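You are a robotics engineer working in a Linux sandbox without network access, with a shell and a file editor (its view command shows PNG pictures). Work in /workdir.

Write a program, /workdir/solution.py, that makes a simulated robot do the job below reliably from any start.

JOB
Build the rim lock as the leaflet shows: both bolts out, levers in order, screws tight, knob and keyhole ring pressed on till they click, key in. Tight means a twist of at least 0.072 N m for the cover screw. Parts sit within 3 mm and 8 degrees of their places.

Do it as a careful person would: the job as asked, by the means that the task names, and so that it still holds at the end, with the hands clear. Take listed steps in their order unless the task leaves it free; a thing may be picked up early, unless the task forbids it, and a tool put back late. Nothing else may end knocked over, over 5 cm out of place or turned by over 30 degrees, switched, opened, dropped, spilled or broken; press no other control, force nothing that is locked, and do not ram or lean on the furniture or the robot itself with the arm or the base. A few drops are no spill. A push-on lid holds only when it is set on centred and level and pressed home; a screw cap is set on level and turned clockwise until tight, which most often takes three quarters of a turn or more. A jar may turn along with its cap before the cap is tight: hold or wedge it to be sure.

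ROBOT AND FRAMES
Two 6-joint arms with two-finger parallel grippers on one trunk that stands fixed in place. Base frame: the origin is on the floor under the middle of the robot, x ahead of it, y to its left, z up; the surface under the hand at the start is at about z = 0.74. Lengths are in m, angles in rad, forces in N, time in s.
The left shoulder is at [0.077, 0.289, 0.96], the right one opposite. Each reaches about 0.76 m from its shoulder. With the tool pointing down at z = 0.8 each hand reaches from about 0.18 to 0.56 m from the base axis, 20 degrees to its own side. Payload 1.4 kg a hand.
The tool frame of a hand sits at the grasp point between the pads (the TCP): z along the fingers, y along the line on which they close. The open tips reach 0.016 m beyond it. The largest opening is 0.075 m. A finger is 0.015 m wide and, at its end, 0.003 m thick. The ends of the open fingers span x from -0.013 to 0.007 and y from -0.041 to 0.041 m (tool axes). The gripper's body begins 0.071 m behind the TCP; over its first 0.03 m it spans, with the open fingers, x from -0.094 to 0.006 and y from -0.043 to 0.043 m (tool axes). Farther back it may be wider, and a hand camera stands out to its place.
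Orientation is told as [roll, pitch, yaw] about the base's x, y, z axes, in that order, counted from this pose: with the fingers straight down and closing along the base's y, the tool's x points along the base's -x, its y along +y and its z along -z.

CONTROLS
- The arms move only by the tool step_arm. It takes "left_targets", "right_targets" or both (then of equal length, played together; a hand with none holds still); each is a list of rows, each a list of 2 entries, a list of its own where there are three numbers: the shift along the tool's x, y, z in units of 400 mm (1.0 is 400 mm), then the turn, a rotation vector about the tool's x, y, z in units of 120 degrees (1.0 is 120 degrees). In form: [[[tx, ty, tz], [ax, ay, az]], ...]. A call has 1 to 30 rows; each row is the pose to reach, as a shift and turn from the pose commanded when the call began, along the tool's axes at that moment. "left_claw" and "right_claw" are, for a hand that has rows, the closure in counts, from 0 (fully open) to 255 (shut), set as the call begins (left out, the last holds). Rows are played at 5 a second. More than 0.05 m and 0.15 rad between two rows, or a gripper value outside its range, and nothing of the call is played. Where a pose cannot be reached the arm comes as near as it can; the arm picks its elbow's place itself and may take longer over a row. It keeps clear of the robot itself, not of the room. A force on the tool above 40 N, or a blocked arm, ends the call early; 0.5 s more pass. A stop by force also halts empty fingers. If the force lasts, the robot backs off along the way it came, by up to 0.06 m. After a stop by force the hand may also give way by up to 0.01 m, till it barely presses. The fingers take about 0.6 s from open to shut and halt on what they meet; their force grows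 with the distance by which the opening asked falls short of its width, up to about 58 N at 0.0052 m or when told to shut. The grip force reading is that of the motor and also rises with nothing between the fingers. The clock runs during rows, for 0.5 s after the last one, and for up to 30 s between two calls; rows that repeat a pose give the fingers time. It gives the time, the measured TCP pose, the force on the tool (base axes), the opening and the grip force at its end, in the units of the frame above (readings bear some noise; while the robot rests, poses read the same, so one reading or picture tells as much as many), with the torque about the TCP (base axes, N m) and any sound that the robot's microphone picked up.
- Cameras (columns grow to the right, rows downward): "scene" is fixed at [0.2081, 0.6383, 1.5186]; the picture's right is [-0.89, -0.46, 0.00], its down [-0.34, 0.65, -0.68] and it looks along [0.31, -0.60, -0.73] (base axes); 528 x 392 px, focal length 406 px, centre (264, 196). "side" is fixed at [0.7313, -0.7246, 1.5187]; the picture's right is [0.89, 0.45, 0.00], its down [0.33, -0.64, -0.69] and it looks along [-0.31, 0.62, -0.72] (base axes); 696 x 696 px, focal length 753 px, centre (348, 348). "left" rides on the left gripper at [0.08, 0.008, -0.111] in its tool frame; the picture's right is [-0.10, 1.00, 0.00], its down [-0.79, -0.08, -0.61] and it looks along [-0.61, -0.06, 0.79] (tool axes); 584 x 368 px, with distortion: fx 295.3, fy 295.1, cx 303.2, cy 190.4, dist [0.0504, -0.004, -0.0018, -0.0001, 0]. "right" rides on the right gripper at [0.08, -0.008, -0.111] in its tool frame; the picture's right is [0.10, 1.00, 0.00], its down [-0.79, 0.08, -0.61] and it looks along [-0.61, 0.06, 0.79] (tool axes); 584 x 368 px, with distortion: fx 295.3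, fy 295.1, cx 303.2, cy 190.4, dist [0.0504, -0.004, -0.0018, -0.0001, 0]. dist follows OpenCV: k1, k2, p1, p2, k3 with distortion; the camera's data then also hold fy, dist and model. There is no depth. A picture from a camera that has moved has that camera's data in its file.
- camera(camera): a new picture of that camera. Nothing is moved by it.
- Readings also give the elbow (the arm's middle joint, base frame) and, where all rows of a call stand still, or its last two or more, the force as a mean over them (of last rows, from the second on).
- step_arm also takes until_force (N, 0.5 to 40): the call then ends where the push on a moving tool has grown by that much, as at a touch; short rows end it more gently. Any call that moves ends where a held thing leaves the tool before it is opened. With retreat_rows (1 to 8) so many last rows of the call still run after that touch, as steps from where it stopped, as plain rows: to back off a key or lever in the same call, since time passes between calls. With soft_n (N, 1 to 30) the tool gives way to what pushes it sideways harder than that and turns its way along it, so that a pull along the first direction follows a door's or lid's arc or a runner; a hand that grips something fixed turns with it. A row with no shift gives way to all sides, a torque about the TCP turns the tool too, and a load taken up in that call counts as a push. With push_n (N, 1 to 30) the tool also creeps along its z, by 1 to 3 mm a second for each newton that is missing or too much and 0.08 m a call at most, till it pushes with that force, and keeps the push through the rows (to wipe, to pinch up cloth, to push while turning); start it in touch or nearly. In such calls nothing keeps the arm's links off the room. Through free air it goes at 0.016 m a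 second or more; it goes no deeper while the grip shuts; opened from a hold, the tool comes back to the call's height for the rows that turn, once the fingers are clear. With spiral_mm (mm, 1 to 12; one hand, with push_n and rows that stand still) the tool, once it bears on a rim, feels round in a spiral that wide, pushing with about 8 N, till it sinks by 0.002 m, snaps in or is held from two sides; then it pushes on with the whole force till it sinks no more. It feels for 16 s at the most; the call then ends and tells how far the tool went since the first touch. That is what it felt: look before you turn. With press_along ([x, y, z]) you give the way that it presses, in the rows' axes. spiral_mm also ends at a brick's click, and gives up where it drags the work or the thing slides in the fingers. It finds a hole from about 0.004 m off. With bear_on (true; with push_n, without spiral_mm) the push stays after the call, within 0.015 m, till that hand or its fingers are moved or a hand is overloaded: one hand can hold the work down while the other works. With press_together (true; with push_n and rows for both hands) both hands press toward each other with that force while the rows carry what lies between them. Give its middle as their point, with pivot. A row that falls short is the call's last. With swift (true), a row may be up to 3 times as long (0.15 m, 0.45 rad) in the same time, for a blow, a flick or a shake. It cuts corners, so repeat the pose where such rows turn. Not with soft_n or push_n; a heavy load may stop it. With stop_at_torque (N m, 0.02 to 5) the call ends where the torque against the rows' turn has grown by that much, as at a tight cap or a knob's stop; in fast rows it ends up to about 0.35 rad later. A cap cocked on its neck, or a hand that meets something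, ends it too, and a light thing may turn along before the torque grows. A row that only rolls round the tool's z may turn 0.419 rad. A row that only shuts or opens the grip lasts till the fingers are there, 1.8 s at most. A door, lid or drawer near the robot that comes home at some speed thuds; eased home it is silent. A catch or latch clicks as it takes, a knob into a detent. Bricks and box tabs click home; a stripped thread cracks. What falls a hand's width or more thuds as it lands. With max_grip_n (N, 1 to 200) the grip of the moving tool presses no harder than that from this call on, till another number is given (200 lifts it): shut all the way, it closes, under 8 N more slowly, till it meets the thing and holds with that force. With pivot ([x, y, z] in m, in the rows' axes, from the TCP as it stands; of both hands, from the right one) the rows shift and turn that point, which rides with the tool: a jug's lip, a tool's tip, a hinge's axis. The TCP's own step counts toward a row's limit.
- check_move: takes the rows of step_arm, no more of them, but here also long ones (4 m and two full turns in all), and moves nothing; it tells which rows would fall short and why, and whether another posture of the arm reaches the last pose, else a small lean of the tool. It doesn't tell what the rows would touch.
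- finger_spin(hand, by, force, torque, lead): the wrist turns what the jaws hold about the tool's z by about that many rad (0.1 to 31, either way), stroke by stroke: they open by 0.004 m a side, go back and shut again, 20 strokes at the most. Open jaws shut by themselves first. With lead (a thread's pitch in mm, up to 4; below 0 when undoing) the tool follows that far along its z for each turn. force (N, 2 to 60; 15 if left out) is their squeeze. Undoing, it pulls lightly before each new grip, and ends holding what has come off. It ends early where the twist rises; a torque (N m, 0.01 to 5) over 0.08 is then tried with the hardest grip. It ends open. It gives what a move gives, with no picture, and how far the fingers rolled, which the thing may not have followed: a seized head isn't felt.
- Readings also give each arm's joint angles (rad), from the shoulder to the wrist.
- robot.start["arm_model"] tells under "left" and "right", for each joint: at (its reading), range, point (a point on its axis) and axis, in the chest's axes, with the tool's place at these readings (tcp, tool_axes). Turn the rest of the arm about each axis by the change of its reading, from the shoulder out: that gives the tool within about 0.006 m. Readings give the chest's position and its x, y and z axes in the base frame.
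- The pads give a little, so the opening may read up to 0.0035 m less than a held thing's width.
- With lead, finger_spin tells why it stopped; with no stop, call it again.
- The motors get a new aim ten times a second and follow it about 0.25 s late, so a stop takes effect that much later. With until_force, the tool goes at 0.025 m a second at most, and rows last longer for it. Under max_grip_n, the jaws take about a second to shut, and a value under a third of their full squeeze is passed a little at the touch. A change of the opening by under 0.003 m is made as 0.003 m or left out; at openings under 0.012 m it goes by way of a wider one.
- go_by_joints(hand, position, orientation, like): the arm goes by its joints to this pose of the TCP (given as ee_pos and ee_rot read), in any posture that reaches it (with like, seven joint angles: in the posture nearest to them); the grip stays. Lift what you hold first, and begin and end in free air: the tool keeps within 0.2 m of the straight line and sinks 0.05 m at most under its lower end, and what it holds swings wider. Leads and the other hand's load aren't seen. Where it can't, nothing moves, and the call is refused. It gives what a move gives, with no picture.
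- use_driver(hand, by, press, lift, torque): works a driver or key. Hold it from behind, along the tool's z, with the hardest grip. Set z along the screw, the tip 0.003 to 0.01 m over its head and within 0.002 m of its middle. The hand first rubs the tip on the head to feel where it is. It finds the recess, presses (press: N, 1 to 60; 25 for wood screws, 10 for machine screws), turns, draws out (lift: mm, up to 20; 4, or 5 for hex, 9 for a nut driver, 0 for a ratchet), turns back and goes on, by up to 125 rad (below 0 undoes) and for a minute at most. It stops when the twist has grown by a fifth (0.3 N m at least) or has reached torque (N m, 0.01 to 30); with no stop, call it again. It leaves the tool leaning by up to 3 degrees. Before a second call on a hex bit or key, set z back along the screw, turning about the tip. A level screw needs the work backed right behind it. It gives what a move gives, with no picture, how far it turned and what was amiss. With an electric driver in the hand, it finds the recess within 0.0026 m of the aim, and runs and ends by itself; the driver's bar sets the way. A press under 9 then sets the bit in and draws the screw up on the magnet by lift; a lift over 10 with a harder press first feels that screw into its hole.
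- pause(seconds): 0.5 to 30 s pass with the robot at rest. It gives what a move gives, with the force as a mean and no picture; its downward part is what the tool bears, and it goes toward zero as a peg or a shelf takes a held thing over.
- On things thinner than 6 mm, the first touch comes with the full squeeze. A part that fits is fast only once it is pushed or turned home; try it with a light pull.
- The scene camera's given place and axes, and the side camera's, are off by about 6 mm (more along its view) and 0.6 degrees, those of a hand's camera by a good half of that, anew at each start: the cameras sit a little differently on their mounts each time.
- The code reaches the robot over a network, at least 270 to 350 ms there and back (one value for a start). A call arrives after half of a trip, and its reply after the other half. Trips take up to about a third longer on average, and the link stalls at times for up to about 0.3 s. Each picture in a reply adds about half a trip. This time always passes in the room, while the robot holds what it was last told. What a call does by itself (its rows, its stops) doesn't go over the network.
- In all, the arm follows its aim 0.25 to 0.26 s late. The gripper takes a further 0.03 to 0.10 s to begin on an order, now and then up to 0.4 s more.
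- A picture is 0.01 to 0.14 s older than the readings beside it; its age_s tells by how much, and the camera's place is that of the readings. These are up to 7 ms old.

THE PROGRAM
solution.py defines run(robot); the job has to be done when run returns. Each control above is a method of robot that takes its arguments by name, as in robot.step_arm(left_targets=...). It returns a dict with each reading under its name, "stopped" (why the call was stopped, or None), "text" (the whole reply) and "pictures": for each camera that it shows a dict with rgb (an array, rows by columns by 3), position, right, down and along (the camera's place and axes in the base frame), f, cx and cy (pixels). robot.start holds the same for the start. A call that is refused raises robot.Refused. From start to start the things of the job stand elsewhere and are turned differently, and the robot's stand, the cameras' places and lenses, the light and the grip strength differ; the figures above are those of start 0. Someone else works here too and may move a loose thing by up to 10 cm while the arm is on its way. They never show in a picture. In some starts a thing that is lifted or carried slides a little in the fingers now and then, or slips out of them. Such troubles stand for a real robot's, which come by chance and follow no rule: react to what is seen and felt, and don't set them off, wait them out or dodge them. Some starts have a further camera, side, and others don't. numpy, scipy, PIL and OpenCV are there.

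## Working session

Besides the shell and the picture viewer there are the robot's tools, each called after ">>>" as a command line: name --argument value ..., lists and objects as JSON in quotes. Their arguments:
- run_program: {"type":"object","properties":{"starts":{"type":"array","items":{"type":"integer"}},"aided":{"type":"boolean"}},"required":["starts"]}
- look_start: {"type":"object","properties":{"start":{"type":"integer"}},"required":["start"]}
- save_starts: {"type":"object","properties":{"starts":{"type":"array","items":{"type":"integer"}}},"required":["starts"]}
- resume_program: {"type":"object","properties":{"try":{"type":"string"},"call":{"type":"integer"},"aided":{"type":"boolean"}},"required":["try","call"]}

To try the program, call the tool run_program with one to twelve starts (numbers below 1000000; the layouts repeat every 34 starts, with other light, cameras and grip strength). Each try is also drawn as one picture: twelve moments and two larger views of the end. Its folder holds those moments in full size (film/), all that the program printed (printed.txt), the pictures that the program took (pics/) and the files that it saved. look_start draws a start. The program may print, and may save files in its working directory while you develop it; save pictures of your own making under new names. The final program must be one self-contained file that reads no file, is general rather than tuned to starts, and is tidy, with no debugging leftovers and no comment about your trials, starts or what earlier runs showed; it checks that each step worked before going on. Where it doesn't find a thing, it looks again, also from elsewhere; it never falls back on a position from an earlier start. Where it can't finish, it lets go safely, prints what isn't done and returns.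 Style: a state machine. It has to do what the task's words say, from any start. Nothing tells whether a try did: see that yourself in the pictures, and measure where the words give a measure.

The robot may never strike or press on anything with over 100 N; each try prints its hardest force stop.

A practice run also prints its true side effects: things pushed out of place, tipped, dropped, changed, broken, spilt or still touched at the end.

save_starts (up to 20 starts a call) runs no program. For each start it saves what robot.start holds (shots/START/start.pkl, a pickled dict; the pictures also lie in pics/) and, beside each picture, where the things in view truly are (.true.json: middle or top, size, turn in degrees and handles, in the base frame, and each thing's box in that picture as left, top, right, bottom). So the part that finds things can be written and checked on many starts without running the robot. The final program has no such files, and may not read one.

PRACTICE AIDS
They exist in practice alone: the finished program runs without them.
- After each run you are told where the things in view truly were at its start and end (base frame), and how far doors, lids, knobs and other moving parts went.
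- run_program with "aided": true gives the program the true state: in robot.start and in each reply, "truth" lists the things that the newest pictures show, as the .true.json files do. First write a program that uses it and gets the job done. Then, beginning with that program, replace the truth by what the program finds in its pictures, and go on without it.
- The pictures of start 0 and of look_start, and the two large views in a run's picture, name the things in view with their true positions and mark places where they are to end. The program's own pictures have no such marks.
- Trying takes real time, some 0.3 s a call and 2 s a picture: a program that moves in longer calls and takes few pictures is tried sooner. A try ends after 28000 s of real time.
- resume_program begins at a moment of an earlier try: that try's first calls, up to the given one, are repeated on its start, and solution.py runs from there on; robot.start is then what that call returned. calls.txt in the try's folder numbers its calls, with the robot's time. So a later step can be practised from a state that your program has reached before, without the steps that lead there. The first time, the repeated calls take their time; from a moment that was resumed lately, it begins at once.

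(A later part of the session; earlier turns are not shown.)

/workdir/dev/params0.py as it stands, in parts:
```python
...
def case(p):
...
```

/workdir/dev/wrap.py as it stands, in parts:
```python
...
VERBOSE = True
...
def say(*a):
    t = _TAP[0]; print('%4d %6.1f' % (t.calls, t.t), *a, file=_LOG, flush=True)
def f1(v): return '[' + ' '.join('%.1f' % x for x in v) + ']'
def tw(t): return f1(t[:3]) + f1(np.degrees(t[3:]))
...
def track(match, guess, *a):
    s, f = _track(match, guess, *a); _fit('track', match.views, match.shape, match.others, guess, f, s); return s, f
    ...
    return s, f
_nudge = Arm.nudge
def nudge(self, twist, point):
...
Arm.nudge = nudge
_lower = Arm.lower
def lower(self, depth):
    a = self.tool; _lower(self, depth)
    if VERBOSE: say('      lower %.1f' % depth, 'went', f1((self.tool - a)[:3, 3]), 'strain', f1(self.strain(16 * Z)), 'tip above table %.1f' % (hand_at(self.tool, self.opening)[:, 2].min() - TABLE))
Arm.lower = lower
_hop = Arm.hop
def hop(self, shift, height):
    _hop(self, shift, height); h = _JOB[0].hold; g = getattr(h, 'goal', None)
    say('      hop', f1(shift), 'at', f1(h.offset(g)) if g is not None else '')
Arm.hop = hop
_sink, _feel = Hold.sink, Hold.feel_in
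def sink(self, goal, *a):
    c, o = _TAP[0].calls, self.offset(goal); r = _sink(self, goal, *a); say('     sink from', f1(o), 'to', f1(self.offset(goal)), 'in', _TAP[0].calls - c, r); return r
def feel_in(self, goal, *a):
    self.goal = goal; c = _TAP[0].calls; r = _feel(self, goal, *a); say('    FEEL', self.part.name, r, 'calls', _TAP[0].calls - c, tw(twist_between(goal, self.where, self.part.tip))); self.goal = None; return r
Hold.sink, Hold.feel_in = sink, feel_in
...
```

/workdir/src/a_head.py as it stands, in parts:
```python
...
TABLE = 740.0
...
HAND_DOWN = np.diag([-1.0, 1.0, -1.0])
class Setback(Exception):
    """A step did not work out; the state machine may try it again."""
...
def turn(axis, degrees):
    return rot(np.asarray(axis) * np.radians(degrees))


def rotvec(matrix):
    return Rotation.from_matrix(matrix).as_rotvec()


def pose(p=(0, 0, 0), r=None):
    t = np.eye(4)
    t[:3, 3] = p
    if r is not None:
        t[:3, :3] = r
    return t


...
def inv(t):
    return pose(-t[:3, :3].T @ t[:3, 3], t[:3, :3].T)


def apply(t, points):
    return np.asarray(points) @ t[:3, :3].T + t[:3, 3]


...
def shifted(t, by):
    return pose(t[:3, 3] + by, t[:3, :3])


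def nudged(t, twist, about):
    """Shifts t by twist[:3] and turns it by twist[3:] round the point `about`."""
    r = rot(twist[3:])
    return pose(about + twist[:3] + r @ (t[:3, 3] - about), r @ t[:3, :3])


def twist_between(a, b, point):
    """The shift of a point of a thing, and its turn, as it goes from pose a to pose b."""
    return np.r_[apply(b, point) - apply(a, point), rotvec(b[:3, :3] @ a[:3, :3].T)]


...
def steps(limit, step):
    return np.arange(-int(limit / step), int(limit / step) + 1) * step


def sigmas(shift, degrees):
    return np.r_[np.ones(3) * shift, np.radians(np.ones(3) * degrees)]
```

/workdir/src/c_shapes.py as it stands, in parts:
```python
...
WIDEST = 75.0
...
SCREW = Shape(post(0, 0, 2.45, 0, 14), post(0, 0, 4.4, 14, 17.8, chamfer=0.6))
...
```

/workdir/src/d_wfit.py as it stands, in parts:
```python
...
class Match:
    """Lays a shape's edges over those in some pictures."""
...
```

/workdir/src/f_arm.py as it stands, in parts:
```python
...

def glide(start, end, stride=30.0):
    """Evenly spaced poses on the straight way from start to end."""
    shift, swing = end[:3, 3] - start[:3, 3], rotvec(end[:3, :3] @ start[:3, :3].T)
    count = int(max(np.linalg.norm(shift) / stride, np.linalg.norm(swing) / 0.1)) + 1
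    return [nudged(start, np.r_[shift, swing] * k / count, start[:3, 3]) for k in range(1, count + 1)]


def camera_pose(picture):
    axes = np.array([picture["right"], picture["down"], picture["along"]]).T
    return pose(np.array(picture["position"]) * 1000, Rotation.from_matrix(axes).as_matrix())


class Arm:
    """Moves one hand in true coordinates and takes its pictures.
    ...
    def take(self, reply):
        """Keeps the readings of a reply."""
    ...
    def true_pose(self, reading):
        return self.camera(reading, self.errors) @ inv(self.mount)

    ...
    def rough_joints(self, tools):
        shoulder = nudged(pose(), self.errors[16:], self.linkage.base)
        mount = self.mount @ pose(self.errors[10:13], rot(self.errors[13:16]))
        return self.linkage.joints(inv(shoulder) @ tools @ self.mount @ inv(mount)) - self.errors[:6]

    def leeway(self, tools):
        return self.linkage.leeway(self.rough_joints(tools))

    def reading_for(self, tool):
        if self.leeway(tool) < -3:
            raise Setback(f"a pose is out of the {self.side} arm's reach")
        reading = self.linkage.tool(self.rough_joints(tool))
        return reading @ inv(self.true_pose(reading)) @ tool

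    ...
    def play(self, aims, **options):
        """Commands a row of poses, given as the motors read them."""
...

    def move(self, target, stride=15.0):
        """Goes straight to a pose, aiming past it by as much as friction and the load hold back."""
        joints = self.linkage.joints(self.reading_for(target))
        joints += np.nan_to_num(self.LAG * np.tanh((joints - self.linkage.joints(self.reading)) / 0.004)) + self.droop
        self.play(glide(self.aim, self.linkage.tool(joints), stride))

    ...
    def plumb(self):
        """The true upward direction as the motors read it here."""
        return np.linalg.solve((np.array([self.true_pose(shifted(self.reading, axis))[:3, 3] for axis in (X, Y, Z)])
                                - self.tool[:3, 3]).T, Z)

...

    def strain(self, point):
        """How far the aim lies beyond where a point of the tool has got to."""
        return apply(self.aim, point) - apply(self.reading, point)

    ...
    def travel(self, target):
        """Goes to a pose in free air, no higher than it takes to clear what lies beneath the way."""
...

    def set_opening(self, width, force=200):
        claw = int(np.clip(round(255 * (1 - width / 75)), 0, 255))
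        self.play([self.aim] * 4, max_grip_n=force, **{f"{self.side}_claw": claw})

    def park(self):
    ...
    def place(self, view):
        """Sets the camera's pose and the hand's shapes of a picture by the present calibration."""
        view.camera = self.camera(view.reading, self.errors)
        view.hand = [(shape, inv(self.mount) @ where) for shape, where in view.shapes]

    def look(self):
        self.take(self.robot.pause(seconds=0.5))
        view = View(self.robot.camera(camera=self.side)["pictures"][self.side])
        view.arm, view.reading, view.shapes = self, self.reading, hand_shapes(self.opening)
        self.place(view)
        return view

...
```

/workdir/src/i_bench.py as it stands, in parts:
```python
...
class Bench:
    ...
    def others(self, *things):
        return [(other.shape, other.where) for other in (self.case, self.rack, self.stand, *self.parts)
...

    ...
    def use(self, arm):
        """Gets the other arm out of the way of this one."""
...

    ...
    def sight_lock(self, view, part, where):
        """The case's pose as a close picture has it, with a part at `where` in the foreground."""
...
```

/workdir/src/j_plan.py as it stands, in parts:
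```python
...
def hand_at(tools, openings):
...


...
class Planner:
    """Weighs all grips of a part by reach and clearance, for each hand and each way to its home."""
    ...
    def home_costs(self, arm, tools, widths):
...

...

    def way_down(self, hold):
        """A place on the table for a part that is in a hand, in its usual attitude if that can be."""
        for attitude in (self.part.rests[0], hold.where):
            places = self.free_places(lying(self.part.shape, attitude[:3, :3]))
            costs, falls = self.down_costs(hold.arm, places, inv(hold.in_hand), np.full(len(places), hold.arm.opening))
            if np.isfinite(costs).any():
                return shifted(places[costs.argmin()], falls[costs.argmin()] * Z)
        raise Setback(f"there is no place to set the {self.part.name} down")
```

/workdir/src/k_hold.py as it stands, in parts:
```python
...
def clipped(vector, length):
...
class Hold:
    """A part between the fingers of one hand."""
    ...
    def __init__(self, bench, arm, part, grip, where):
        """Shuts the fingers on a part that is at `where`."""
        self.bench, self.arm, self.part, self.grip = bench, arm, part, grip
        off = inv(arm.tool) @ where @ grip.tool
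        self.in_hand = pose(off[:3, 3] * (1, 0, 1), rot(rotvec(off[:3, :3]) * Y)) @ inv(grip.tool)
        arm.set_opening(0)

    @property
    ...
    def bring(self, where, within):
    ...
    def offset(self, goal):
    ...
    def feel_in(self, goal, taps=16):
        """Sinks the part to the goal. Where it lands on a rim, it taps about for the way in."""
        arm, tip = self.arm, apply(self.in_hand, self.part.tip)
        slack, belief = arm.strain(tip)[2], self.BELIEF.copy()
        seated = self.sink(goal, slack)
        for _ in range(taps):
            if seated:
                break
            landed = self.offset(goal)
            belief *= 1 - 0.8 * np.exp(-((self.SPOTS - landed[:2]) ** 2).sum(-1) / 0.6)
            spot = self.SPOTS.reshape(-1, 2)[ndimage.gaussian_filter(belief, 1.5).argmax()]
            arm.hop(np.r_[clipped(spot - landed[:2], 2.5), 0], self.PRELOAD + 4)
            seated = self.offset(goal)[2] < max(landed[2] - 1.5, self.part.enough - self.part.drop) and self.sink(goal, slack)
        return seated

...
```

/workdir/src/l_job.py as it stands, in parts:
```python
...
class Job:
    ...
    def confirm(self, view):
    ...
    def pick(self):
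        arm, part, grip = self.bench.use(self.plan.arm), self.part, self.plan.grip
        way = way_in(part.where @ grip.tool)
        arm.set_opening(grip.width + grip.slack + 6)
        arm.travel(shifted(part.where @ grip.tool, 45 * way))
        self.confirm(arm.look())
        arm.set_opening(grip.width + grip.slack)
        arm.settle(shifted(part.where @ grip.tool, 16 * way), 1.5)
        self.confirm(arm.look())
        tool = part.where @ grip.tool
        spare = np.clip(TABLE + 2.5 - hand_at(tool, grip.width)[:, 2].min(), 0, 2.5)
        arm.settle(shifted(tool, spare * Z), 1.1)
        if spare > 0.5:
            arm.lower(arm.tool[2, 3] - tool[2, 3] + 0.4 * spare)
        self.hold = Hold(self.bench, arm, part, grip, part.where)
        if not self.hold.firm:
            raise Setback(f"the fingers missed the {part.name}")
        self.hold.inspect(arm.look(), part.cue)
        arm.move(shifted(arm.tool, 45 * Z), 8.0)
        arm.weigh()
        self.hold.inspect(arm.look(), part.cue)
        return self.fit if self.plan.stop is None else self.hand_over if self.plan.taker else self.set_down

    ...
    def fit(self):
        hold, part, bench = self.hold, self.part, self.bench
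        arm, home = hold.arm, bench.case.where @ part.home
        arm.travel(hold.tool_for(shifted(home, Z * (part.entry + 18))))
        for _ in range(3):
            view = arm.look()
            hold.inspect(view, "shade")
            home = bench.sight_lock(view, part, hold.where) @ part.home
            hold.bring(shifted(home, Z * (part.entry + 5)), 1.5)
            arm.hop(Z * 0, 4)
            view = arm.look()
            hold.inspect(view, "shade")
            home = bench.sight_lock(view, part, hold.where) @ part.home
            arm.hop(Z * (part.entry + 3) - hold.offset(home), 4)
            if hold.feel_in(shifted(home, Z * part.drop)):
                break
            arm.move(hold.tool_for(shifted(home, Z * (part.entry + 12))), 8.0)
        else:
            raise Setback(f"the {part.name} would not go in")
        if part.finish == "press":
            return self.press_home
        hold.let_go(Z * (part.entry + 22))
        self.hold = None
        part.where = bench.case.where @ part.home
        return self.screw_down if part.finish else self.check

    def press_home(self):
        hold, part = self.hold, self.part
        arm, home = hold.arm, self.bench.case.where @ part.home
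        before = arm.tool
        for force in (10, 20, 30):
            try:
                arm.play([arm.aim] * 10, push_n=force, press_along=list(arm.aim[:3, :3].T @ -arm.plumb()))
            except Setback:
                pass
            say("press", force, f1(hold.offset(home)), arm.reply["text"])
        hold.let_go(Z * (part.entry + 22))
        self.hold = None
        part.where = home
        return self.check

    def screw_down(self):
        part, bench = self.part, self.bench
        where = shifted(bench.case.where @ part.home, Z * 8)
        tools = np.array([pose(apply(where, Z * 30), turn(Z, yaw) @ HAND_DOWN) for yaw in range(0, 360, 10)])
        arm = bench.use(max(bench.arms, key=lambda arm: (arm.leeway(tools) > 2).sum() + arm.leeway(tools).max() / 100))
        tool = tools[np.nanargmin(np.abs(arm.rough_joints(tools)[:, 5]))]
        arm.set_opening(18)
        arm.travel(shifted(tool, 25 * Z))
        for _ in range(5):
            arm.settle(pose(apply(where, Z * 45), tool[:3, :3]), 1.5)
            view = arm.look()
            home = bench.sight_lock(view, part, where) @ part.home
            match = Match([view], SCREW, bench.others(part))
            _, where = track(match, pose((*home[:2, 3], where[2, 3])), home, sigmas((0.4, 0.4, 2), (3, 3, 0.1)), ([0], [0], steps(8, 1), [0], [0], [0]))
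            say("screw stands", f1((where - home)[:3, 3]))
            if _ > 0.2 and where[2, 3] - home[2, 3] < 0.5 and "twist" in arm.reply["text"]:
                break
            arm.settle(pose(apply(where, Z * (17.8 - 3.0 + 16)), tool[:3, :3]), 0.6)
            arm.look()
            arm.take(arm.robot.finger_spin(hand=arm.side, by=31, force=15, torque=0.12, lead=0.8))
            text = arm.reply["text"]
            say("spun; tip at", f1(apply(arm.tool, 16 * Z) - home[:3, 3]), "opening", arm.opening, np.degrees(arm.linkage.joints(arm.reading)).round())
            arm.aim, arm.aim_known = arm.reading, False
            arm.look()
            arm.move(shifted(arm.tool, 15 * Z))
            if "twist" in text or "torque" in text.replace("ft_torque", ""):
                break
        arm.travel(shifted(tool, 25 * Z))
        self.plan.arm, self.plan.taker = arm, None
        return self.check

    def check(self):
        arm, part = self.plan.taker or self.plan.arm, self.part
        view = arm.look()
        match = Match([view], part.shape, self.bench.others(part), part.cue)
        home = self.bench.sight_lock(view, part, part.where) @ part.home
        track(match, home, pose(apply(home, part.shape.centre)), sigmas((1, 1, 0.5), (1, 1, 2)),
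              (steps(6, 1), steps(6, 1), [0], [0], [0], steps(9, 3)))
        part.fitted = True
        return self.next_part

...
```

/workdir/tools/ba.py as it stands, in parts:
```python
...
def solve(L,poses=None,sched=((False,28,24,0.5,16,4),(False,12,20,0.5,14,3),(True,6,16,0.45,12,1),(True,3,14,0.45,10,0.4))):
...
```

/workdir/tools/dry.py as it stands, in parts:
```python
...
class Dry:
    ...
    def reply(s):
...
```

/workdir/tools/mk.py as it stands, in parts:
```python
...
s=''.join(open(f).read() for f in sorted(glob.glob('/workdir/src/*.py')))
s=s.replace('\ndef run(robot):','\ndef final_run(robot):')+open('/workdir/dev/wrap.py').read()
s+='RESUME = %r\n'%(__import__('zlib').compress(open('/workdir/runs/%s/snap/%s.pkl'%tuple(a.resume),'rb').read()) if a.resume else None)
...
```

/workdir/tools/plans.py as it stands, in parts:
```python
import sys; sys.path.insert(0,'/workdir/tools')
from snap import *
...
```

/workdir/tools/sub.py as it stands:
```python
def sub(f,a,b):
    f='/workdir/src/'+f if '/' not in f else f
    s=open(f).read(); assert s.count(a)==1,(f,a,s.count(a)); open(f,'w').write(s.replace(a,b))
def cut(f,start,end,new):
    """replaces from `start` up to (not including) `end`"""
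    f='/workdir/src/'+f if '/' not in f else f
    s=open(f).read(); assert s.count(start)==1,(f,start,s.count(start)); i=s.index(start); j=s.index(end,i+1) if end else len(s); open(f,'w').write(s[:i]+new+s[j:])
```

>>> resume_program --try "018_start19" --call 476

```text
start 19: the program ran to its end; ended at 897 s after 42 calls; force stops 0; side effects: rim screw0 is still touched; picture: runs/023_start19/film.png
truly, at the start (base frame, m): brass deadbolt middle [0.256, -0.072, 0.749], turned -103.0 degrees; red lock lever middle [0.503, -0.01, 0.755], turned -90.0 degrees; yellow lock lever middle [0.329, -0.01, 0.755], turned -90.0 degrees; green lock lever middle [0.561, -0.01, 0.755], turned -90.0 degrees; blue lock lever middle [0.445, -0.01, 0.755], turned -90.0 degrees; white lock lever middle [0.387, -0.01, 0.755], turned -90.0 degrees; bevelled brass bolt middle [0.282, -0.308, 0.748], turned 62.0 degrees; latch spring middle [0.506, -0.315, 0.746], turned -176.0 degrees; brass follower middle [0.418, -0.314, 0.75], turned -8.0 degrees; black lock cover middle [0.531, -0.458, 0.761], turned -100.0 degrees; square spindle middle [0.519, 0.116, 0.771], turned -110.0 degrees; brass knob rose middle [0.537, -0.197, 0.744], turned -6.0 degrees; long bit key middle [0.413, 0.337, 0.743], turned -133.0 degrees; cover screw middle [0.586, -0.117, 0.744], turned 99.0 degrees; cover screw middle [0.45, 0.132, 0.744], turned -146.0 degrees; white china knob middle [0.637, 0.118, 0.764], turned 24.0 degrees
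truly, at the end (base frame, m): brass deadbolt middle [0.403, -0.17, 0.761], turned -90.0 degrees; black lock cover middle [0.416, -0.2, 0.778], turned -90.0 degrees; square spindle middle [0.519, 0.116, 0.771], turned -110.0 degrees; brass knob rose middle [0.537, -0.197, 0.744], turned -6.0 degrees; long bit key middle [0.413, 0.337, 0.743], turned -133.0 degrees; cover screw middle [0.585, -0.117, 0.787], turned 43.0 degrees; cover screw middle [0.45, 0.132, 0.744], turned -146.0 degrees; white china knob middle [0.637, 0.118, 0.764], turned 24.0 degrees; brass keyhole ring middle [0.384, -0.448, 0.744], turned -79.0 degrees; leaflet middle [0.764, -0.207, 0.873], turned -94.0 degrees; rim lock body middle [0.415, -0.2, 0.762], turned -90.0 degrees; ribbed rest middle [0.445, -0.01, 0.747], turned -90.0 degrees; screw holder middle [0.526, 0.135, 0.749], turned -110.0 degrees; cover rest middle [0.483, -0.457, 0.747], turned -105.0 degrees
calls 518 sim 897 real 56 fitted 10
```

```bash
cd /workdir && cat runs/023_start19/log.txt | grep -v nudge | cut -c1-230 | tail -n +12 | head -40; python3 tools/ev.py 023_start19 0:SCREW 3:260,110,380,210 4:260,110,380,210 5:260,110,380,210 7:260,110,380,210 8:260,110,380,210 size=500
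```

```text
 489  859.7    track v[2] SCREW score 0.29 moved [0.4 0.7 0.2][-0.0 -0.0 -0.1]
 494  865.3     settled in 5 [-0.2 -0.3 -1.5][-0.0 -0.0 -0.4]
 495  866.3       lower 2.0 went [-0.1 0.1 -0.3] strain [-1.6 1.7 -0.2] tip above table -0.6
 497  867.6    peek v[3] SCREW score 0.00 moved [0.0 0.0 0.0][0.0 0.0 0.0]
 497  867.6 left options 55 280.2046355349343
 498  871.2 closed 2 7.6 41.8 [1.9 -0.7 14.5]
 500  872.5    peek v[4] SCREW score 0.00 moved [0.0 0.0 0.0][0.0 0.0 0.0]
 501  875.4 closed 5 7.6 41.1 [1.9 -0.7 14.6]
 503  876.6    peek v[5] SCREW score 0.00 moved [0.0 0.0 0.0][0.0 0.0 0.0]
 504  879.5 closed 10 7.6 41.2 [2.1 -0.7 14.5]
 506  880.9    peek v[6] SCREW score 0.00 moved [0.0 0.0 0.0][0.0 0.0 0.0]
 507  883.8 closed 20 7.6 41.8 [2.1 -0.7 14.5]
 509  885.1    peek v[7] SCREW score 0.00 moved [0.0 0.0 0.0][0.0 0.0 0.0]
 510  888.0 closed 200 7.6 41.7 [2.1 -0.7 14.5]
 512  889.3    peek v[8] SCREW score 0.00 moved [0.0 0.0 0.0][0.0 0.0 0.0]
 513  891.4     opening right 0.0 -> 7.6 tool went [0.0 0.0 0.0]
 515  892.7    track v[9] SCREW score 0.30 moved [-0.5 0.1 0.7][-0.5 0.2 -0.1]
 518  896.8    track v[10] SCREW score 0.40 moved [0.1 -0.0 -0.4][-0.3 -0.0 -0.0]
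```

View /tmp/a.png

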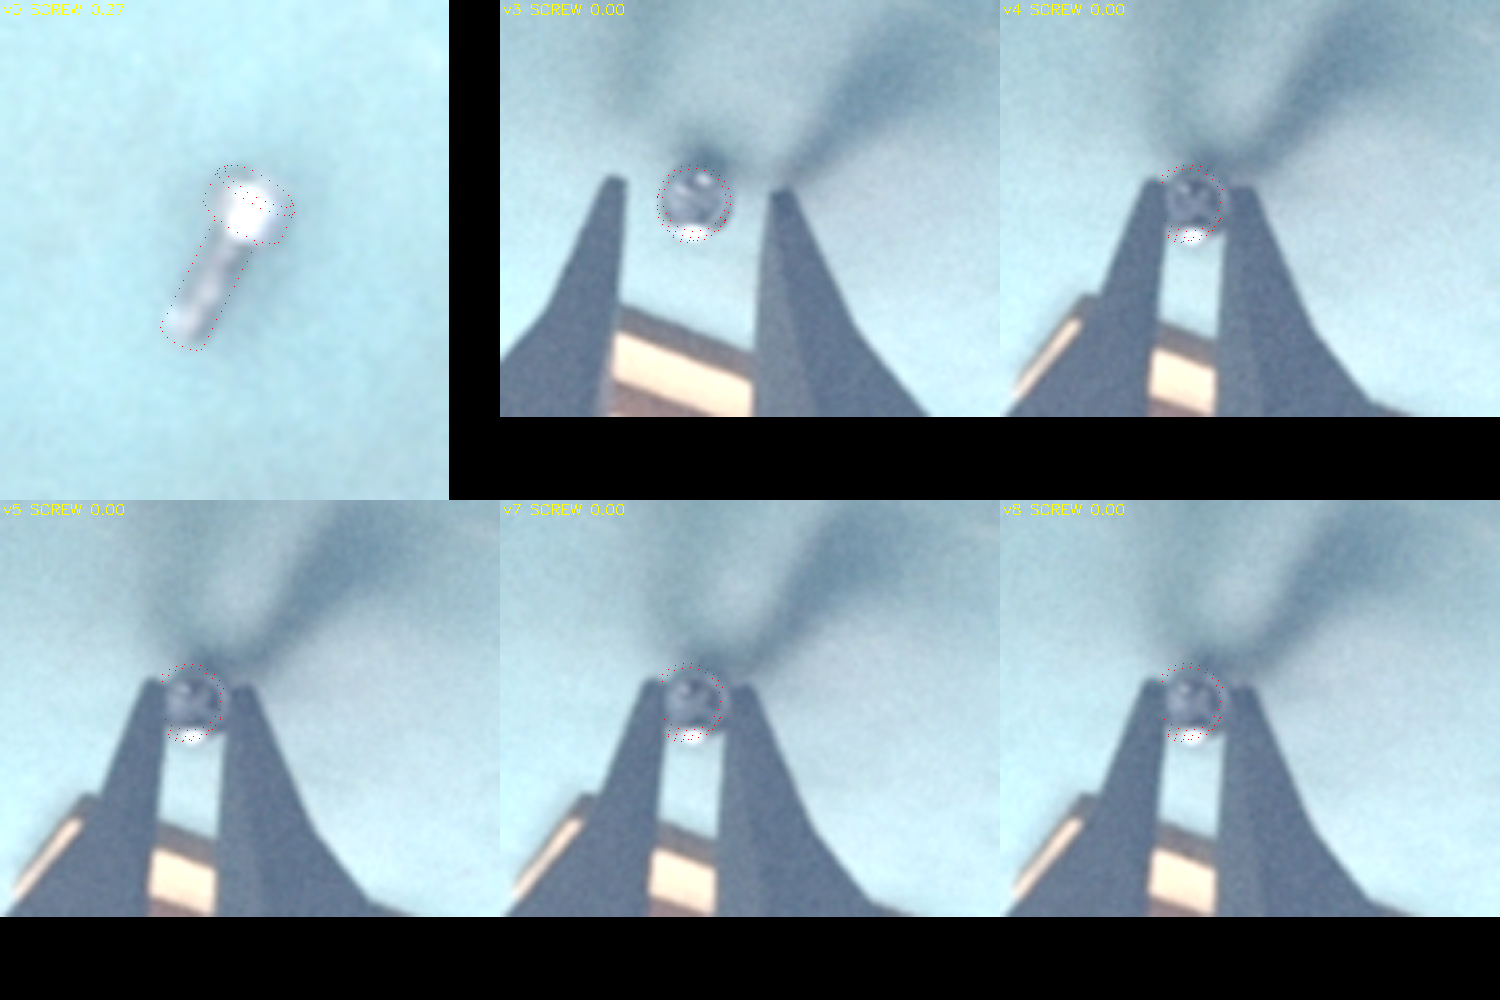

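```bash
cd /workdir && export OMP_NUM_THREADS=1 && python3 tools/mk.py --resume 023_start19 518 --stop "state=='next_part'"
```

```text
216176
```

>>> resume_program --try "023_start19" --call 518

```text
start 19: the program ran to its end; ended at 897 s after 0 calls; force stops 0; side effects: rim screw0 is still touched; picture: runs/024_start19/film.png
truly, at the start (base frame, m): brass deadbolt middle [0.256, -0.072, 0.749], turned -103.0 degrees; red lock lever middle [0.503, -0.01, 0.755], turned -90.0 degrees; yellow lock lever middle [0.329, -0.01, 0.755], turned -90.0 degrees; green lock lever middle [0.561, -0.01, 0.755], turned -90.0 degrees; blue lock lever middle [0.445, -0.01, 0.755], turned -90.0 degrees; white lock lever middle [0.387, -0.01, 0.755], turned -90.0 degrees; bevelled brass bolt middle [0.282, -0.308, 0.748], turned 62.0 degrees; latch spring middle [0.506, -0.315, 0.746], turned -176.0 degrees; brass follower middle [0.418, -0.314, 0.75], turned -8.0 degrees; black lock cover middle [0.531, -0.458, 0.761], turned -100.0 degrees; square spindle middle [0.519, 0.116, 0.771], turned -110.0 degrees; brass knob rose middle [0.537, -0.197, 0.744], turned -6.0 degrees; long bit key middle [0.413, 0.337, 0.743], turned -133.0 degrees; cover screw middle [0.586, -0.117, 0.744], turned 99.0 degrees; cover screw middle [0.45, 0.132, 0.744], turned -146.0 degrees; white china knob middle [0.637, 0.118, 0.764], turned 24.0 degrees
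truly, at the end (base frame, m): brass deadbolt middle [0.403, -0.17, 0.761], turned -90.0 degrees; black lock cover middle [0.416, -0.2, 0.778], turned -90.0 degrees; square spindle middle [0.519, 0.116, 0.771], turned -110.0 degrees; brass knob rose middle [0.537, -0.197, 0.744], turned -6.0 degrees; long bit key middle [0.413, 0.337, 0.743], turned -133.0 degrees; cover screw middle [0.585, -0.117, 0.787], turned 43.0 degrees; cover screw middle [0.45, 0.132, 0.744], turned -146.0 degrees; white china knob middle [0.637, 0.118, 0.764], turned 24.0 degrees; brass keyhole ring middle [0.384, -0.448, 0.744], turned -79.0 degrees; leaflet middle [0.764, -0.207, 0.873], turned -94.0 degrees; rim lock body middle [0.415, -0.2, 0.762], turned -90.0 degrees; ribbed rest middle [0.445, -0.01, 0.747], turned -90.0 degrees; screw holder middle [0.526, 0.135, 0.749], turned -110.0 degrees; cover rest middle [0.483, -0.457, 0.747], turned -105.0 degrees
EXC fit first screw Setback("a pose is out of the right arm's reach")
calls 518 sim 0 real 0 fitted 10
```

```bash
cd /workdir && cat runs/024_start19/log.txt | grep -v nudge | cut -c1-430 | head -90
```

```text
 518    0.0 == fit first screw (real 0 s, cpu 2 s)
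 518    0.0 Traceback (most recent call last):
  File "solution.py", line 2108, in run
    state = job.step(state) if hasattr(job, 'step') else state()
                                                         ~~~~~^^
  File "solution.py", line 1916, in fit
    arm.travel(hold.tool_for(shifted(home, Z * (part.entry + 18))))
    ~~~~~~~~~~^^^^^^^^^^^^^^^^^^^^^^^^^^^^^^^^^^^^^^^^^^^^^^^^^^^^^
  File "solution.py", line 2064, in travel
    t = _TAP[0].t; _travel(self, target); say('    travel %s %.1f s' % (self.side, _TAP[0].t - t), tw(twist_between(target, self.tool, (0, 0, 0))), 'droop', f1(self.droop * 1000) if self.droop.any() else '')
                   ~~~~~~~^^^^^^^^^^^^^^
  File "solution.py", line 1010, in travel
    start, end = self.linkage.joints(self.reading), self.linkage.joints(self.reading_for(target))
                                                                        ~~~~~~~~~~~~~~~~^^^^^^^^
  File "solution.py", line 921, in reading_for
    raise Setback(f"a pose is out of the {self.side} arm's reach")
<run_path>.Setback: a pose is out of the right arm's reach
```

```bash
cd /workdir && export OMP_NUM_THREADS=1 && python3 - <<'E'
import sys; sys.path.insert(0,'/workdir/tools')
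from sub import *
sub('j_plan.py','''    def way_down(self, hold):''','''    def face_home(self, hold):
        """Takes the held part as that of its twins which goes home best, and tells whether it can go home at all."""
        in_hands = hold.in_hand @ self.part.twins
        costs = self.home_costs(hold.arm, np.linalg.inv(in_hands), np.full(len(in_hands), hold.grip.width))
        hold.in_hand = in_hands[costs.argmin()]
        return np.isfinite(costs.min())

    def way_down(self, hold):''')
sub('l_job.py','''        arm, home = hold.arm, bench.case.where @ part.home
        arm.travel(''','''        arm, home = hold.arm, bench.case.where @ part.home
        if not Planner(bench, part).face_home(hold):
            raise Setback(f"the {part.name} sits badly in the fingers")
        arm.travel(''')
E
python3 tools/mk.py --resume 023_start19 518 --stop "state=='next_part'"
```

```text
216697
```

>>> resume_program --try "023_start19" --call 518

```text
start 19: the program ran to its end; ended at 1026 s after 96 calls; force stops 0; side effects: none; picture: runs/025_start19/film.png
truly, at the start (base frame, m): brass deadbolt middle [0.256, -0.072, 0.749], turned -103.0 degrees; red lock lever middle [0.503, -0.01, 0.755], turned -90.0 degrees; yellow lock lever middle [0.329, -0.01, 0.755], turned -90.0 degrees; green lock lever middle [0.561, -0.01, 0.755], turned -90.0 degrees; blue lock lever middle [0.445, -0.01, 0.755], turned -90.0 degrees; white lock lever middle [0.387, -0.01, 0.755], turned -90.0 degrees; bevelled brass bolt middle [0.282, -0.308, 0.748], turned 62.0 degrees; latch spring middle [0.506, -0.315, 0.746], turned -176.0 degrees; brass follower middle [0.418, -0.314, 0.75], turned -8.0 degrees; black lock cover middle [0.531, -0.458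, 0.761], turned -100.0 degrees; square spindle middle [0.519, 0.116, 0.771], turned -110.0 degrees; brass knob rose middle [0.537, -0.197, 0.744], turned -6.0 degrees; long bit key middle [0.413, 0.337, 0.743], turned -133.0 degrees; cover screw middle [0.586, -0.117, 0.744], turned 99.0 degrees; cover screw middle [0.45, 0.132, 0.744], turned -146.0 degrees; white china knob middle [0.637, 0.118, 0.764], turned 24.0 degrees
truly, at the end (base frame, m): brass deadbolt middle [0.403, -0.17, 0.761], turned -90.0 degrees; yellow lock lever middle [0.403, -0.191, 0.759], turned -90.0 degrees; bevelled brass bolt middle [0.453, -0.183, 0.76], turned -90.0 degrees; black lock cover middle [0.416, -0.2, 0.778], turned -90.0 degrees; square spindle middle [0.519, 0.116, 0.771], turned -110.0 degrees; brass knob rose middle [0.537, -0.197, 0.744], turned -6.0 degrees; long bit key middle [0.413, 0.337, 0.743], turned -133.0 degrees; cover screw middle [0.386, -0.26, 0.773], turned -124.0 degrees; cover screw middle [0.45, 0.132, 0.744], turned -146.0 degrees; white china knob middle [0.637, 0.118, 0.764], turned 24.0 degrees; brass keyhole ring middle [0.384, -0.448, 0.744], turned -79.0 degrees; rim lock body middle [0.415, -0.2, 0.762], turned -90.0 degrees; cover rest middle [0.483, -0.457, 0.747], turned -105.0 degrees; ribbed rest middle [0.445, -0.01, 0.747], turned -90.0 degrees; cross screwdriver middle [0.511, -0.588, 0.755], turned -7.0 degrees; leaflet middle [0.764, -0.207, 0.873], turned -94.0 degrees
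calls 614 sim 1025 real 314 fitted 11
```

```bash
cd /workdir && cat runs/025_start19/log.txt | grep -v nudge | cut -c1-430 | head -90
```

```text
 518    0.0 == fit first screw (real 0 s, cpu 2 s)
 521  913.8     travel right 913.8 s [-0.9 0.3 0.9][-0.3 -0.4 0.2] droop [0.0 0.0 -1.6 0.0 0.0 0.0]
 523  915.1    track v[0] SCREW score 0.61 moved [0.0 0.7 0.0][1.7 -0.1 -0.0]
 523  915.1    track v[0] COVER score 0.53 moved [2.1 -1.2 -0.3][-0.1 0.1 0.2]
 524  916.7     settled in 1 [0.2 -0.6 -0.6][-0.1 -0.0 -0.2]
 525  918.5       hop [0.0 0.0 0.0] at 
 527  919.9    track v[1] SCREW score 0.61 moved [0.0 0.1 -0.1][0.9 -0.1 -0.0]
 527  919.9    track v[1] COVER score 0.53 moved [2.4 -1.7 -0.3][-0.2 0.0 0.1]
 528  922.3       hop [-1.3 -0.3 -2.0] at 
 529  923.5       lower 5.0 went [-0.4 -0.1 -5.4] strain [-0.3 -0.1 -1.8] tip above table 39.7
 530  924.8       lower 4.6 went [-0.0 -0.1 -4.0] strain [-0.3 -0.1 -2.3] tip above table 36.1
 530  924.8      sink from [-0.3 0.7 7.6] to [-0.7 0.5 -1.8] in 2 True
 530  924.8     FEEL first screw True calls 2 [-0.7 0.5 -1.8][0.8 -0.1 -0.0]
 531  926.6     opening right 16.8 -> 16.5 tool went [0.3 -0.1 -0.3]
 532  928.4 == screw_down first screw (real 35 s, cpu 3 s)
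 533  930.0     opening right 18.0 -> 16.5 tool went [-0.1 0.0 -0.1]
 535  938.1     travel right 8.1 s [-0.8 -1.1 -1.1][0.2 0.1 -0.4] droop 
 536  939.1     settled in 1 [-0.3 -0.9 1.0][0.0 0.1 -0.2]
 538  940.4    track v[2] COVER score 0.43 moved [2.1 0.8 -0.3][-0.1 -0.0 0.3]
 538  940.4    track v[2] SCREW score 0.49 moved [-1.0 -0.4 -1.2][1.3 -3.0 0.0]
 538  940.4 screw stands [-0.5 -0.2 7.0]
 540  943.3     settled in 2 [-0.1 0.1 -0.0][-0.0 0.1 -0.1]
 543  948.0    <finger_spin {'hand': 'right', 'by': 31, 'force': 15, 'torque': 0.12, 'lead': 0.8}> fingers rolled: 0.0 | strokes: 0 | stopped: the jaws are shut, and hold nothing {}
 543  948.0 spun; tip at [-3.3 -1.3 21.1] opening 0.0 [  7.  34.   1. -33.  -1.   2.]
 547  952.0     settled in 1 [-0.9 -0.2 -1.9][-0.2 0.5 -0.0]
 549  953.3    track v[3] COVER score 0.44 moved [2.0 0.3 -0.3][-0.0 -0.0 -0.1]
 549  953.3    track v[3] SCREW score 0.39 moved [0.2 -0.2 -3.2][0.9 0.6 -0.0]
 549  953.3 screw stands [0.1 -0.1 3.9]
 555  960.2     settled in 6 [-0.2 0.4 1.9][0.0 0.1 0.0]
 558  964.3    <finger_spin {'hand': 'right', 'by': 31, 'force': 15, 'torque': 0.12, 'lead': 0.8}> fingers rolled: 0.0 | strokes: 0 | stopped: the jaws are shut, and hold nothing {}
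 558  964.3 spun; tip at [0.3 -0.1 20.6] opening 0.0 [  7.  34.  -0. -33.  -0.   2.]
 564  970.6     settled in 3 [-0.7 -0.2 -0.3][-0.1 0.4 0.1]
 566  971.9    track v[4] COVER score 0.41 moved [1.9 -0.3 -0.3][-0.0 -0.1 -0.2]
 566  971.9    track v[4] SCREW score 0.40 moved [0.3 -0.1 0.9][0.4 1.2 0.0]
 566  971.9 screw stands [0.2 -0.1 4.8]
 573  979.8     settled in 7 [0.9 0.2 0.9][0.0 -0.2 0.1]
 576  983.9    <finger_spin {'hand': 'right', 'by': 31, 'force': 15, 'torque': 0.12, 'lead': 0.8}> fingers rolled: 0.0 | strokes: 0 | stopped: the jaws are shut, and hold nothing {}
 576  983.9 spun; tip at [1.5 -0.1 20.7] opening 0.0 [  7.  34.   0. -33.  -0.   2.]
 581  989.1     settled in 2 [-0.7 -0.6 -1.8][-0.1 0.9 -0.1]
 583  990.5    track v[5] COVER score 0.47 moved [2.3 -0.2 -0.4][0.1 0.1 0.1]
 583  990.5    track v[5] SCREW score 0.38 moved [-0.2 -0.1 -0.2][0.3 -0.7 -0.0]
 583  990.5 screw stands [-0.1 -0.0 4.8]
 587  995.3     settled in 4 [-2.7 -0.4 0.9][-0.1 0.9 -0.1]
 590  999.4    <finger_spin {'hand': 'right', 'by': 31, 'force': 15, 'torque': 0.12, 'lead': 0.8}> fingers rolled: 0.0 | strokes: 0 | stopped: the jaws are shut, and hold nothing {}
 590  999.4 spun; tip at [-3.4 -0.6 20.7] opening 0.0 [  7.  34.  -0. -32.  -0.   2.]
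 595 1004.6     settled in 2 [0.7 0.5 -2.6][-0.0 -0.3 -0.1]
 597 1005.9    track v[6] COVER score 0.45 moved [1.9 0.7 -0.2][0.1 -0.1 0.1]
 597 1005.9    track v[6] SCREW score 0.43 moved [-0.1 0.0 0.2][-0.1 -0.5 -0.0]
 597 1005.9 screw stands [-0.0 0.0 4.8]
 603 1012.8     settled in 6 [2.3 0.5 0.9][0.0 -0.7 0.3]
 606 1016.9    <finger_spin {'hand': 'right', 'by': 31, 'force': 15, 'torque': 0.12, 'lead': 0.8}> fingers rolled: 0.0 | strokes: 0 | stopped: the jaws are shut, and hold nothing {}
 606 1016.9 spun; tip at [1.3 0.4 20.9] opening 0.0 [  8.  34.   0. -34.  -1.   2.]
 612 1024.0     travel right 4.1 s [-0.7 0.9 -1.3][0.1 0.4 0.3] droop 
 612 1024.0 == check first screw (real 312 s, cpu 4 s)
 614 1025.3    track v[7] COVER score 0.39 moved [2.0 0.2 -0.1][0.1 0.1 0.2]
 614 1025.3    track v[7] SCREW score 0.26 moved [3.0 0.9 0.3][0.2 -1.6 -0.0]
```

```bash
cd /workdir && export OMP_NUM_THREADS=1 && python3 - <<'E'
import sys; sys.path.insert(0,'/workdir/tools')
from sub import *
cut('f_arm.py','    def move(self, target','    def strain(self','''    def aim_for(self, target, start):
        """The aim that ends on a pose when coming from `start`: past it by as much as friction and load hold back."""
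        joints, before = (self.linkage.joints(reading) for reading in (self.reading_for(target), start))
        return self.linkage.tool(joints + np.nan_to_num(self.LAG * np.tanh((joints - before) / 0.004)) + self.droop)

    def move(self, target, stride=15.0):
        self.play(glide(self.aim, self.aim_for(target, self.reading), stride))

    def as_read(self, way):
        """A true direction as the motors read it here."""
        return np.linalg.solve((np.array([self.true_pose(shifted(self.reading, axis))[:3, 3] for axis in (X, Y, Z)])
                                - self.tool[:3, 3]).T, way)

    def lower(self, depth, way=Z):
        self.play(glide(self.aim, shifted(self.aim, -depth * self.as_read(way)), 3.0))

    def aside(self):
        return turn(Z, np.degrees(self.swing) + 60) @ X * 4

    def hop(self, landing, height=4.0, way=Z):
        """Rises, and comes down on a new aim. It always swings in the same way, which makes the friction repeat."""
        up = self.as_read(way)
        self.play([*glide(shifted(self.aim, up * height), shifted(landing, up * height + self.aside()), 15.0, True),
                   *glide(shifted(landing, up * (height + 2)), landing, 3.0, True)])

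    def settle(self, target, within=1.0, point=(0, 0, 0), way=Z):
        """Hops onto a pose in free air, and again with a corrected aim, until a point of the tool lies that near its place."""
        landing = self.aim_for(target, shifted(self.reading_for(target), 6 * way + self.aside()))
        for _ in range(4):
            self.hop(landing, way=way)
            miss = twist_between(self.tool, target, point)
            if np.linalg.norm(miss[:3]) > 12:
                break
            if np.linalg.norm(miss[:3] - 0.6 * way * (miss[:3] @ way)) < within and np.linalg.norm(miss[3:]) < 0.012:
                return
            landing = nudged(self.aim, miss * (0.9, 0.9, 0.9, 0.6, 0.6, 0.6), apply(self.aim, point))
        if np.linalg.norm(miss[:3]) > 4:
            raise Setback(f"something is in the way of the {self.side} hand")

''')
cut('f_arm.py','def glide(','def camera_pose','''def glide(start, end, stride=30.0, with_start=False):
    """Evenly spaced poses on the straight way from start to end."""
    shift, swing = end[:3, 3] - start[:3, 3], rotvec(end[:3, :3] @ start[:3, :3].T)
    count = int(max(np.linalg.norm(shift) / stride, np.linalg.norm(swing) / 0.1)) + 1
    return [nudged(start, np.r_[shift, swing] * k / count, start[:3, 3]) for k in range(not with_start, count + 1)]


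''')
sub('f_arm.py','''    def set_opening(self, width, force=200):
        claw = int(np.clip(round(255 * (1 - width / 75)), 0, 255))
        self.play([self.aim] * 4, max_grip_n=force, **{f"{self.side}_claw": claw})
''','''    def set_opening(self, width, force=200):
        claw = int(np.clip(round(255 * (1 - width / WIDEST)), 0, 255))
        self.play([self.aim] * (4 if force > 8 else 8), max_grip_n=force, **{f"{self.side}_claw": claw})
''')
sub('k_hold.py','''        arm.set_opening(0)
''','''        if grip.width < 13:
            arm.set_opening(0, 3)
        arm.set_opening(0)
''')
sub('k_hold.py','arm.hop(np.r_[clipped(spot - landed[:2], 2.5), 0], self.PRELOAD + 4)','arm.hop(shifted(arm.aim, np.r_[clipped(spot - landed[:2], 2.5), 0]), self.PRELOAD + 4)')
sub('l_job.py','''            hold.bring(shifted(home, Z * (part.entry + 5)), 1.5)
            arm.hop(Z * 0, 4)
''','''            hold.bring(shifted(home, Z * (part.entry + 5)), 2.5)
''')
sub('l_job.py','arm.hop(Z * (part.entry + 3) - hold.offset(home), 4)','arm.hop(shifted(arm.aim, Z * (part.entry + 3) - hold.offset(home)))')
cut('l_job.py','        arm.settle(shifted(part.where @ grip.tool, 16 * way), 1.5)','        self.hold = Hold(self.bench, arm','''        arm.settle(shifted(part.where @ grip.tool, 18 * way), 2.5, 16 * Z, way)
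        self.confirm(arm.look())
        arm.land(part.where @ grip.tool, way, 12, hand_at(part.where @ grip.tool, grip.width)[:, 2].min() < TABLE + 1)
''')
sub('f_arm.py','''    def strain(self''','''    def land(self, target, way, height, touch=False):
        """Lines the fingertips up at some height before a pose, and goes straight on to it, or till they touch there."""
        tips = 16 * Z
        self.settle(shifted(target, height * way), 0.7, tips, way)
        self.lower((apply(self.tool, tips) - apply(target, tips)) @ way + touch, way)
        if (short := (self.tool - target)[2, 3] + touch) > 1.2:
            self.lower(min(short, 2.5))

    def strain(self''')
cut('l_job.py','    def screw_down(self):','    def check(self','''    def screw_down(self):
        part, bench = self.part, self.bench
        where = shifted(bench.case.where @ part.home, Z * 4)
        tools = np.array([pose(apply(where, Z * 30), turn(Z, yaw) @ HAND_DOWN) for yaw in range(0, 360, 10)])
        arm = bench.use(max(bench.arms, key=lambda arm: (arm.leeway(tools) > 2).sum() + arm.leeway(tools).max() / 100))
        tool = tools[np.nanargmin(np.abs(arm.rough_joints(tools)[:, 5]))]
        for _ in range(4):
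            arm.set_opening(18)
            arm.travel(shifted(tool, 18 * Z))
            view = arm.look()
            home = bench.sight_lock(view, part, where) @ part.home
            match = Match([view], SCREW, bench.others(part))
            _, where = track(match, pose((*home[:2, 3], where[2, 3])), home, sigmas((0.4, 0.4, 2), (3, 3, 0.1)), ([0], [0], steps(8, 1), [0], [0], [0]))
            say("screw stands", f1((where - home)[:3, 3]))
            if _ > 0.2 and where[2, 3] - home[2, 3] < 0.5 and "twist" in arm.reply["text"]:
                break
            arm.land(pose(apply(home, Z * (14 + 0.7 + 16)), tool[:3, :3]), Z, 10)
            say("tip at", f1(apply(arm.tool, 16 * Z) - home[:3, 3]))
            arm.take(arm.robot.finger_spin(hand=arm.side, by=20, force=15, torque=0.078, lead=0.01))
            text = arm.reply["text"]
            say("spun; tip at", f1(apply(arm.tool, 16 * Z) - home[:3, 3]), "opening", arm.opening, np.degrees(arm.linkage.joints(arm.reading)).round(), text)
            arm.aim, arm.aim_known = arm.reading, False
            arm.move(shifted(arm.tool, 15 * Z))
        self.plan.arm, self.plan.taker = arm, None
        return self.check

''')
sub('l_job.py','-arm.plumb()','-arm.as_read(Z)')
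cut('/workdir/dev/wrap.py','_nudge = Arm.nudge','_sink, _feel','''_lower = Arm.lower
def lower(self, depth, *a):
    t = self.tool; _lower(self, depth, *a)
    if VERBOSE: say('      lower %.1f' % depth, 'went', f1((self.tool - t)[:3, 3]), 'strain', f1(self.strain(16 * Z)), 'tip above table %.1f' % (hand_at(self.tool, self.opening)[:, 2].min() - TABLE))
Arm.lower = lower
_hop = Arm.hop
def hop(self, landing, *a, **k):
    shift, t = (landing - self.aim)[:3, 3], self.tool; _hop(self, landing, *a, **k); h = _JOB[0].hold; g = getattr(h, 'goal', None)
    if VERBOSE or g is not None: say('      hop', f1(shift), 'went', f1((self.tool - t)[:3, 3]), 'at ' + f1(h.offset(g)) if g is not None else '')
Arm.hop = hop
_land = Arm.land
def land(self, target, *a):
    c = _TAP[0].calls; _land(self, target, *a); say('    landed in', _TAP[0].calls - c, tw(twist_between(target, self.tool, 16 * Z)))
Arm.land = land
''')
E
python3 tools/mk.py --resume 025_start19 532 --stop "state=='next_part'"
```

```text
203190
```

>>> resume_program --try "025_start19" --call 532

```text
start 19: the program ran to its end; ended at 1285 s after 49 calls; force stops 0; side effects: none; picture: runs/026_start19/film.png
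truly, at the start (base frame, m): brass deadbolt middle [0.256, -0.072, 0.749], turned -103.0 degrees; red lock lever middle [0.503, -0.01, 0.755], turned -90.0 degrees; yellow lock lever middle [0.329, -0.01, 0.755], turned -90.0 degrees; green lock lever middle [0.561, -0.01, 0.755], turned -90.0 degrees; blue lock lever middle [0.445, -0.01, 0.755], turned -90.0 degrees; white lock lever middle [0.387, -0.01, 0.755], turned -90.0 degrees; bevelled brass bolt middle [0.282, -0.308, 0.748], turned 62.0 degrees; latch spring middle [0.506, -0.315, 0.746], turned -176.0 degrees; brass follower middle [0.418, -0.314, 0.75], turned -8.0 degrees; black lock cover middle [0.531, -0.458, 0.761], turned -100.0 degrees; square spindle middle [0.519, 0.116, 0.771], turned -110.0 degrees; brass knob rose middle [0.537, -0.197, 0.744], turned -6.0 degrees; long bit key middle [0.413, 0.337, 0.743], turned -133.0 degrees; cover screw middle [0.586, -0.117, 0.744], turned 99.0 degrees; cover screw middle [0.45, 0.132, 0.744], turned -146.0 degrees; white china knob middle [0.637, 0.118, 0.764], turned 24.0 degrees
truly, at the end (base frame, m): brass follower middle [0.444, -0.244, 0.761], turned -90.0 degrees; black lock cover middle [0.416, -0.199, 0.778], turned -90.0 degrees; square spindle middle [0.519, 0.116, 0.771], turned -110.0 degrees; brass knob rose middle [0.537, -0.197, 0.744], turned -6.0 degrees; long bit key middle [0.413, 0.337, 0.743], turned -133.0 degrees; cover screw middle [0.386, -0.26, 0.772], turned 135.0 degrees; cover screw middle [0.45, 0.132, 0.744], turned -146.0 degrees; white china knob middle [0.637, 0.118, 0.764], turned 24.0 degrees; brass keyhole ring middle [0.384, -0.448, 0.744], turned -79.0 degrees; rim lock body middle [0.416, -0.199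, 0.762], turned -90.0 degrees; cover rest middle [0.483, -0.457, 0.747], turned -105.0 degrees; ribbed rest middle [0.445, -0.01, 0.747], turned -90.0 degrees; cross screwdriver middle [0.511, -0.588, 0.755], turned -7.0 degrees; leaflet middle [0.764, -0.207, 0.873], turned -94.0 degrees; screw holder middle [0.526, 0.135, 0.749], turned -110.0 degrees
calls 581 sim 1284 real 774 fitted 11
```

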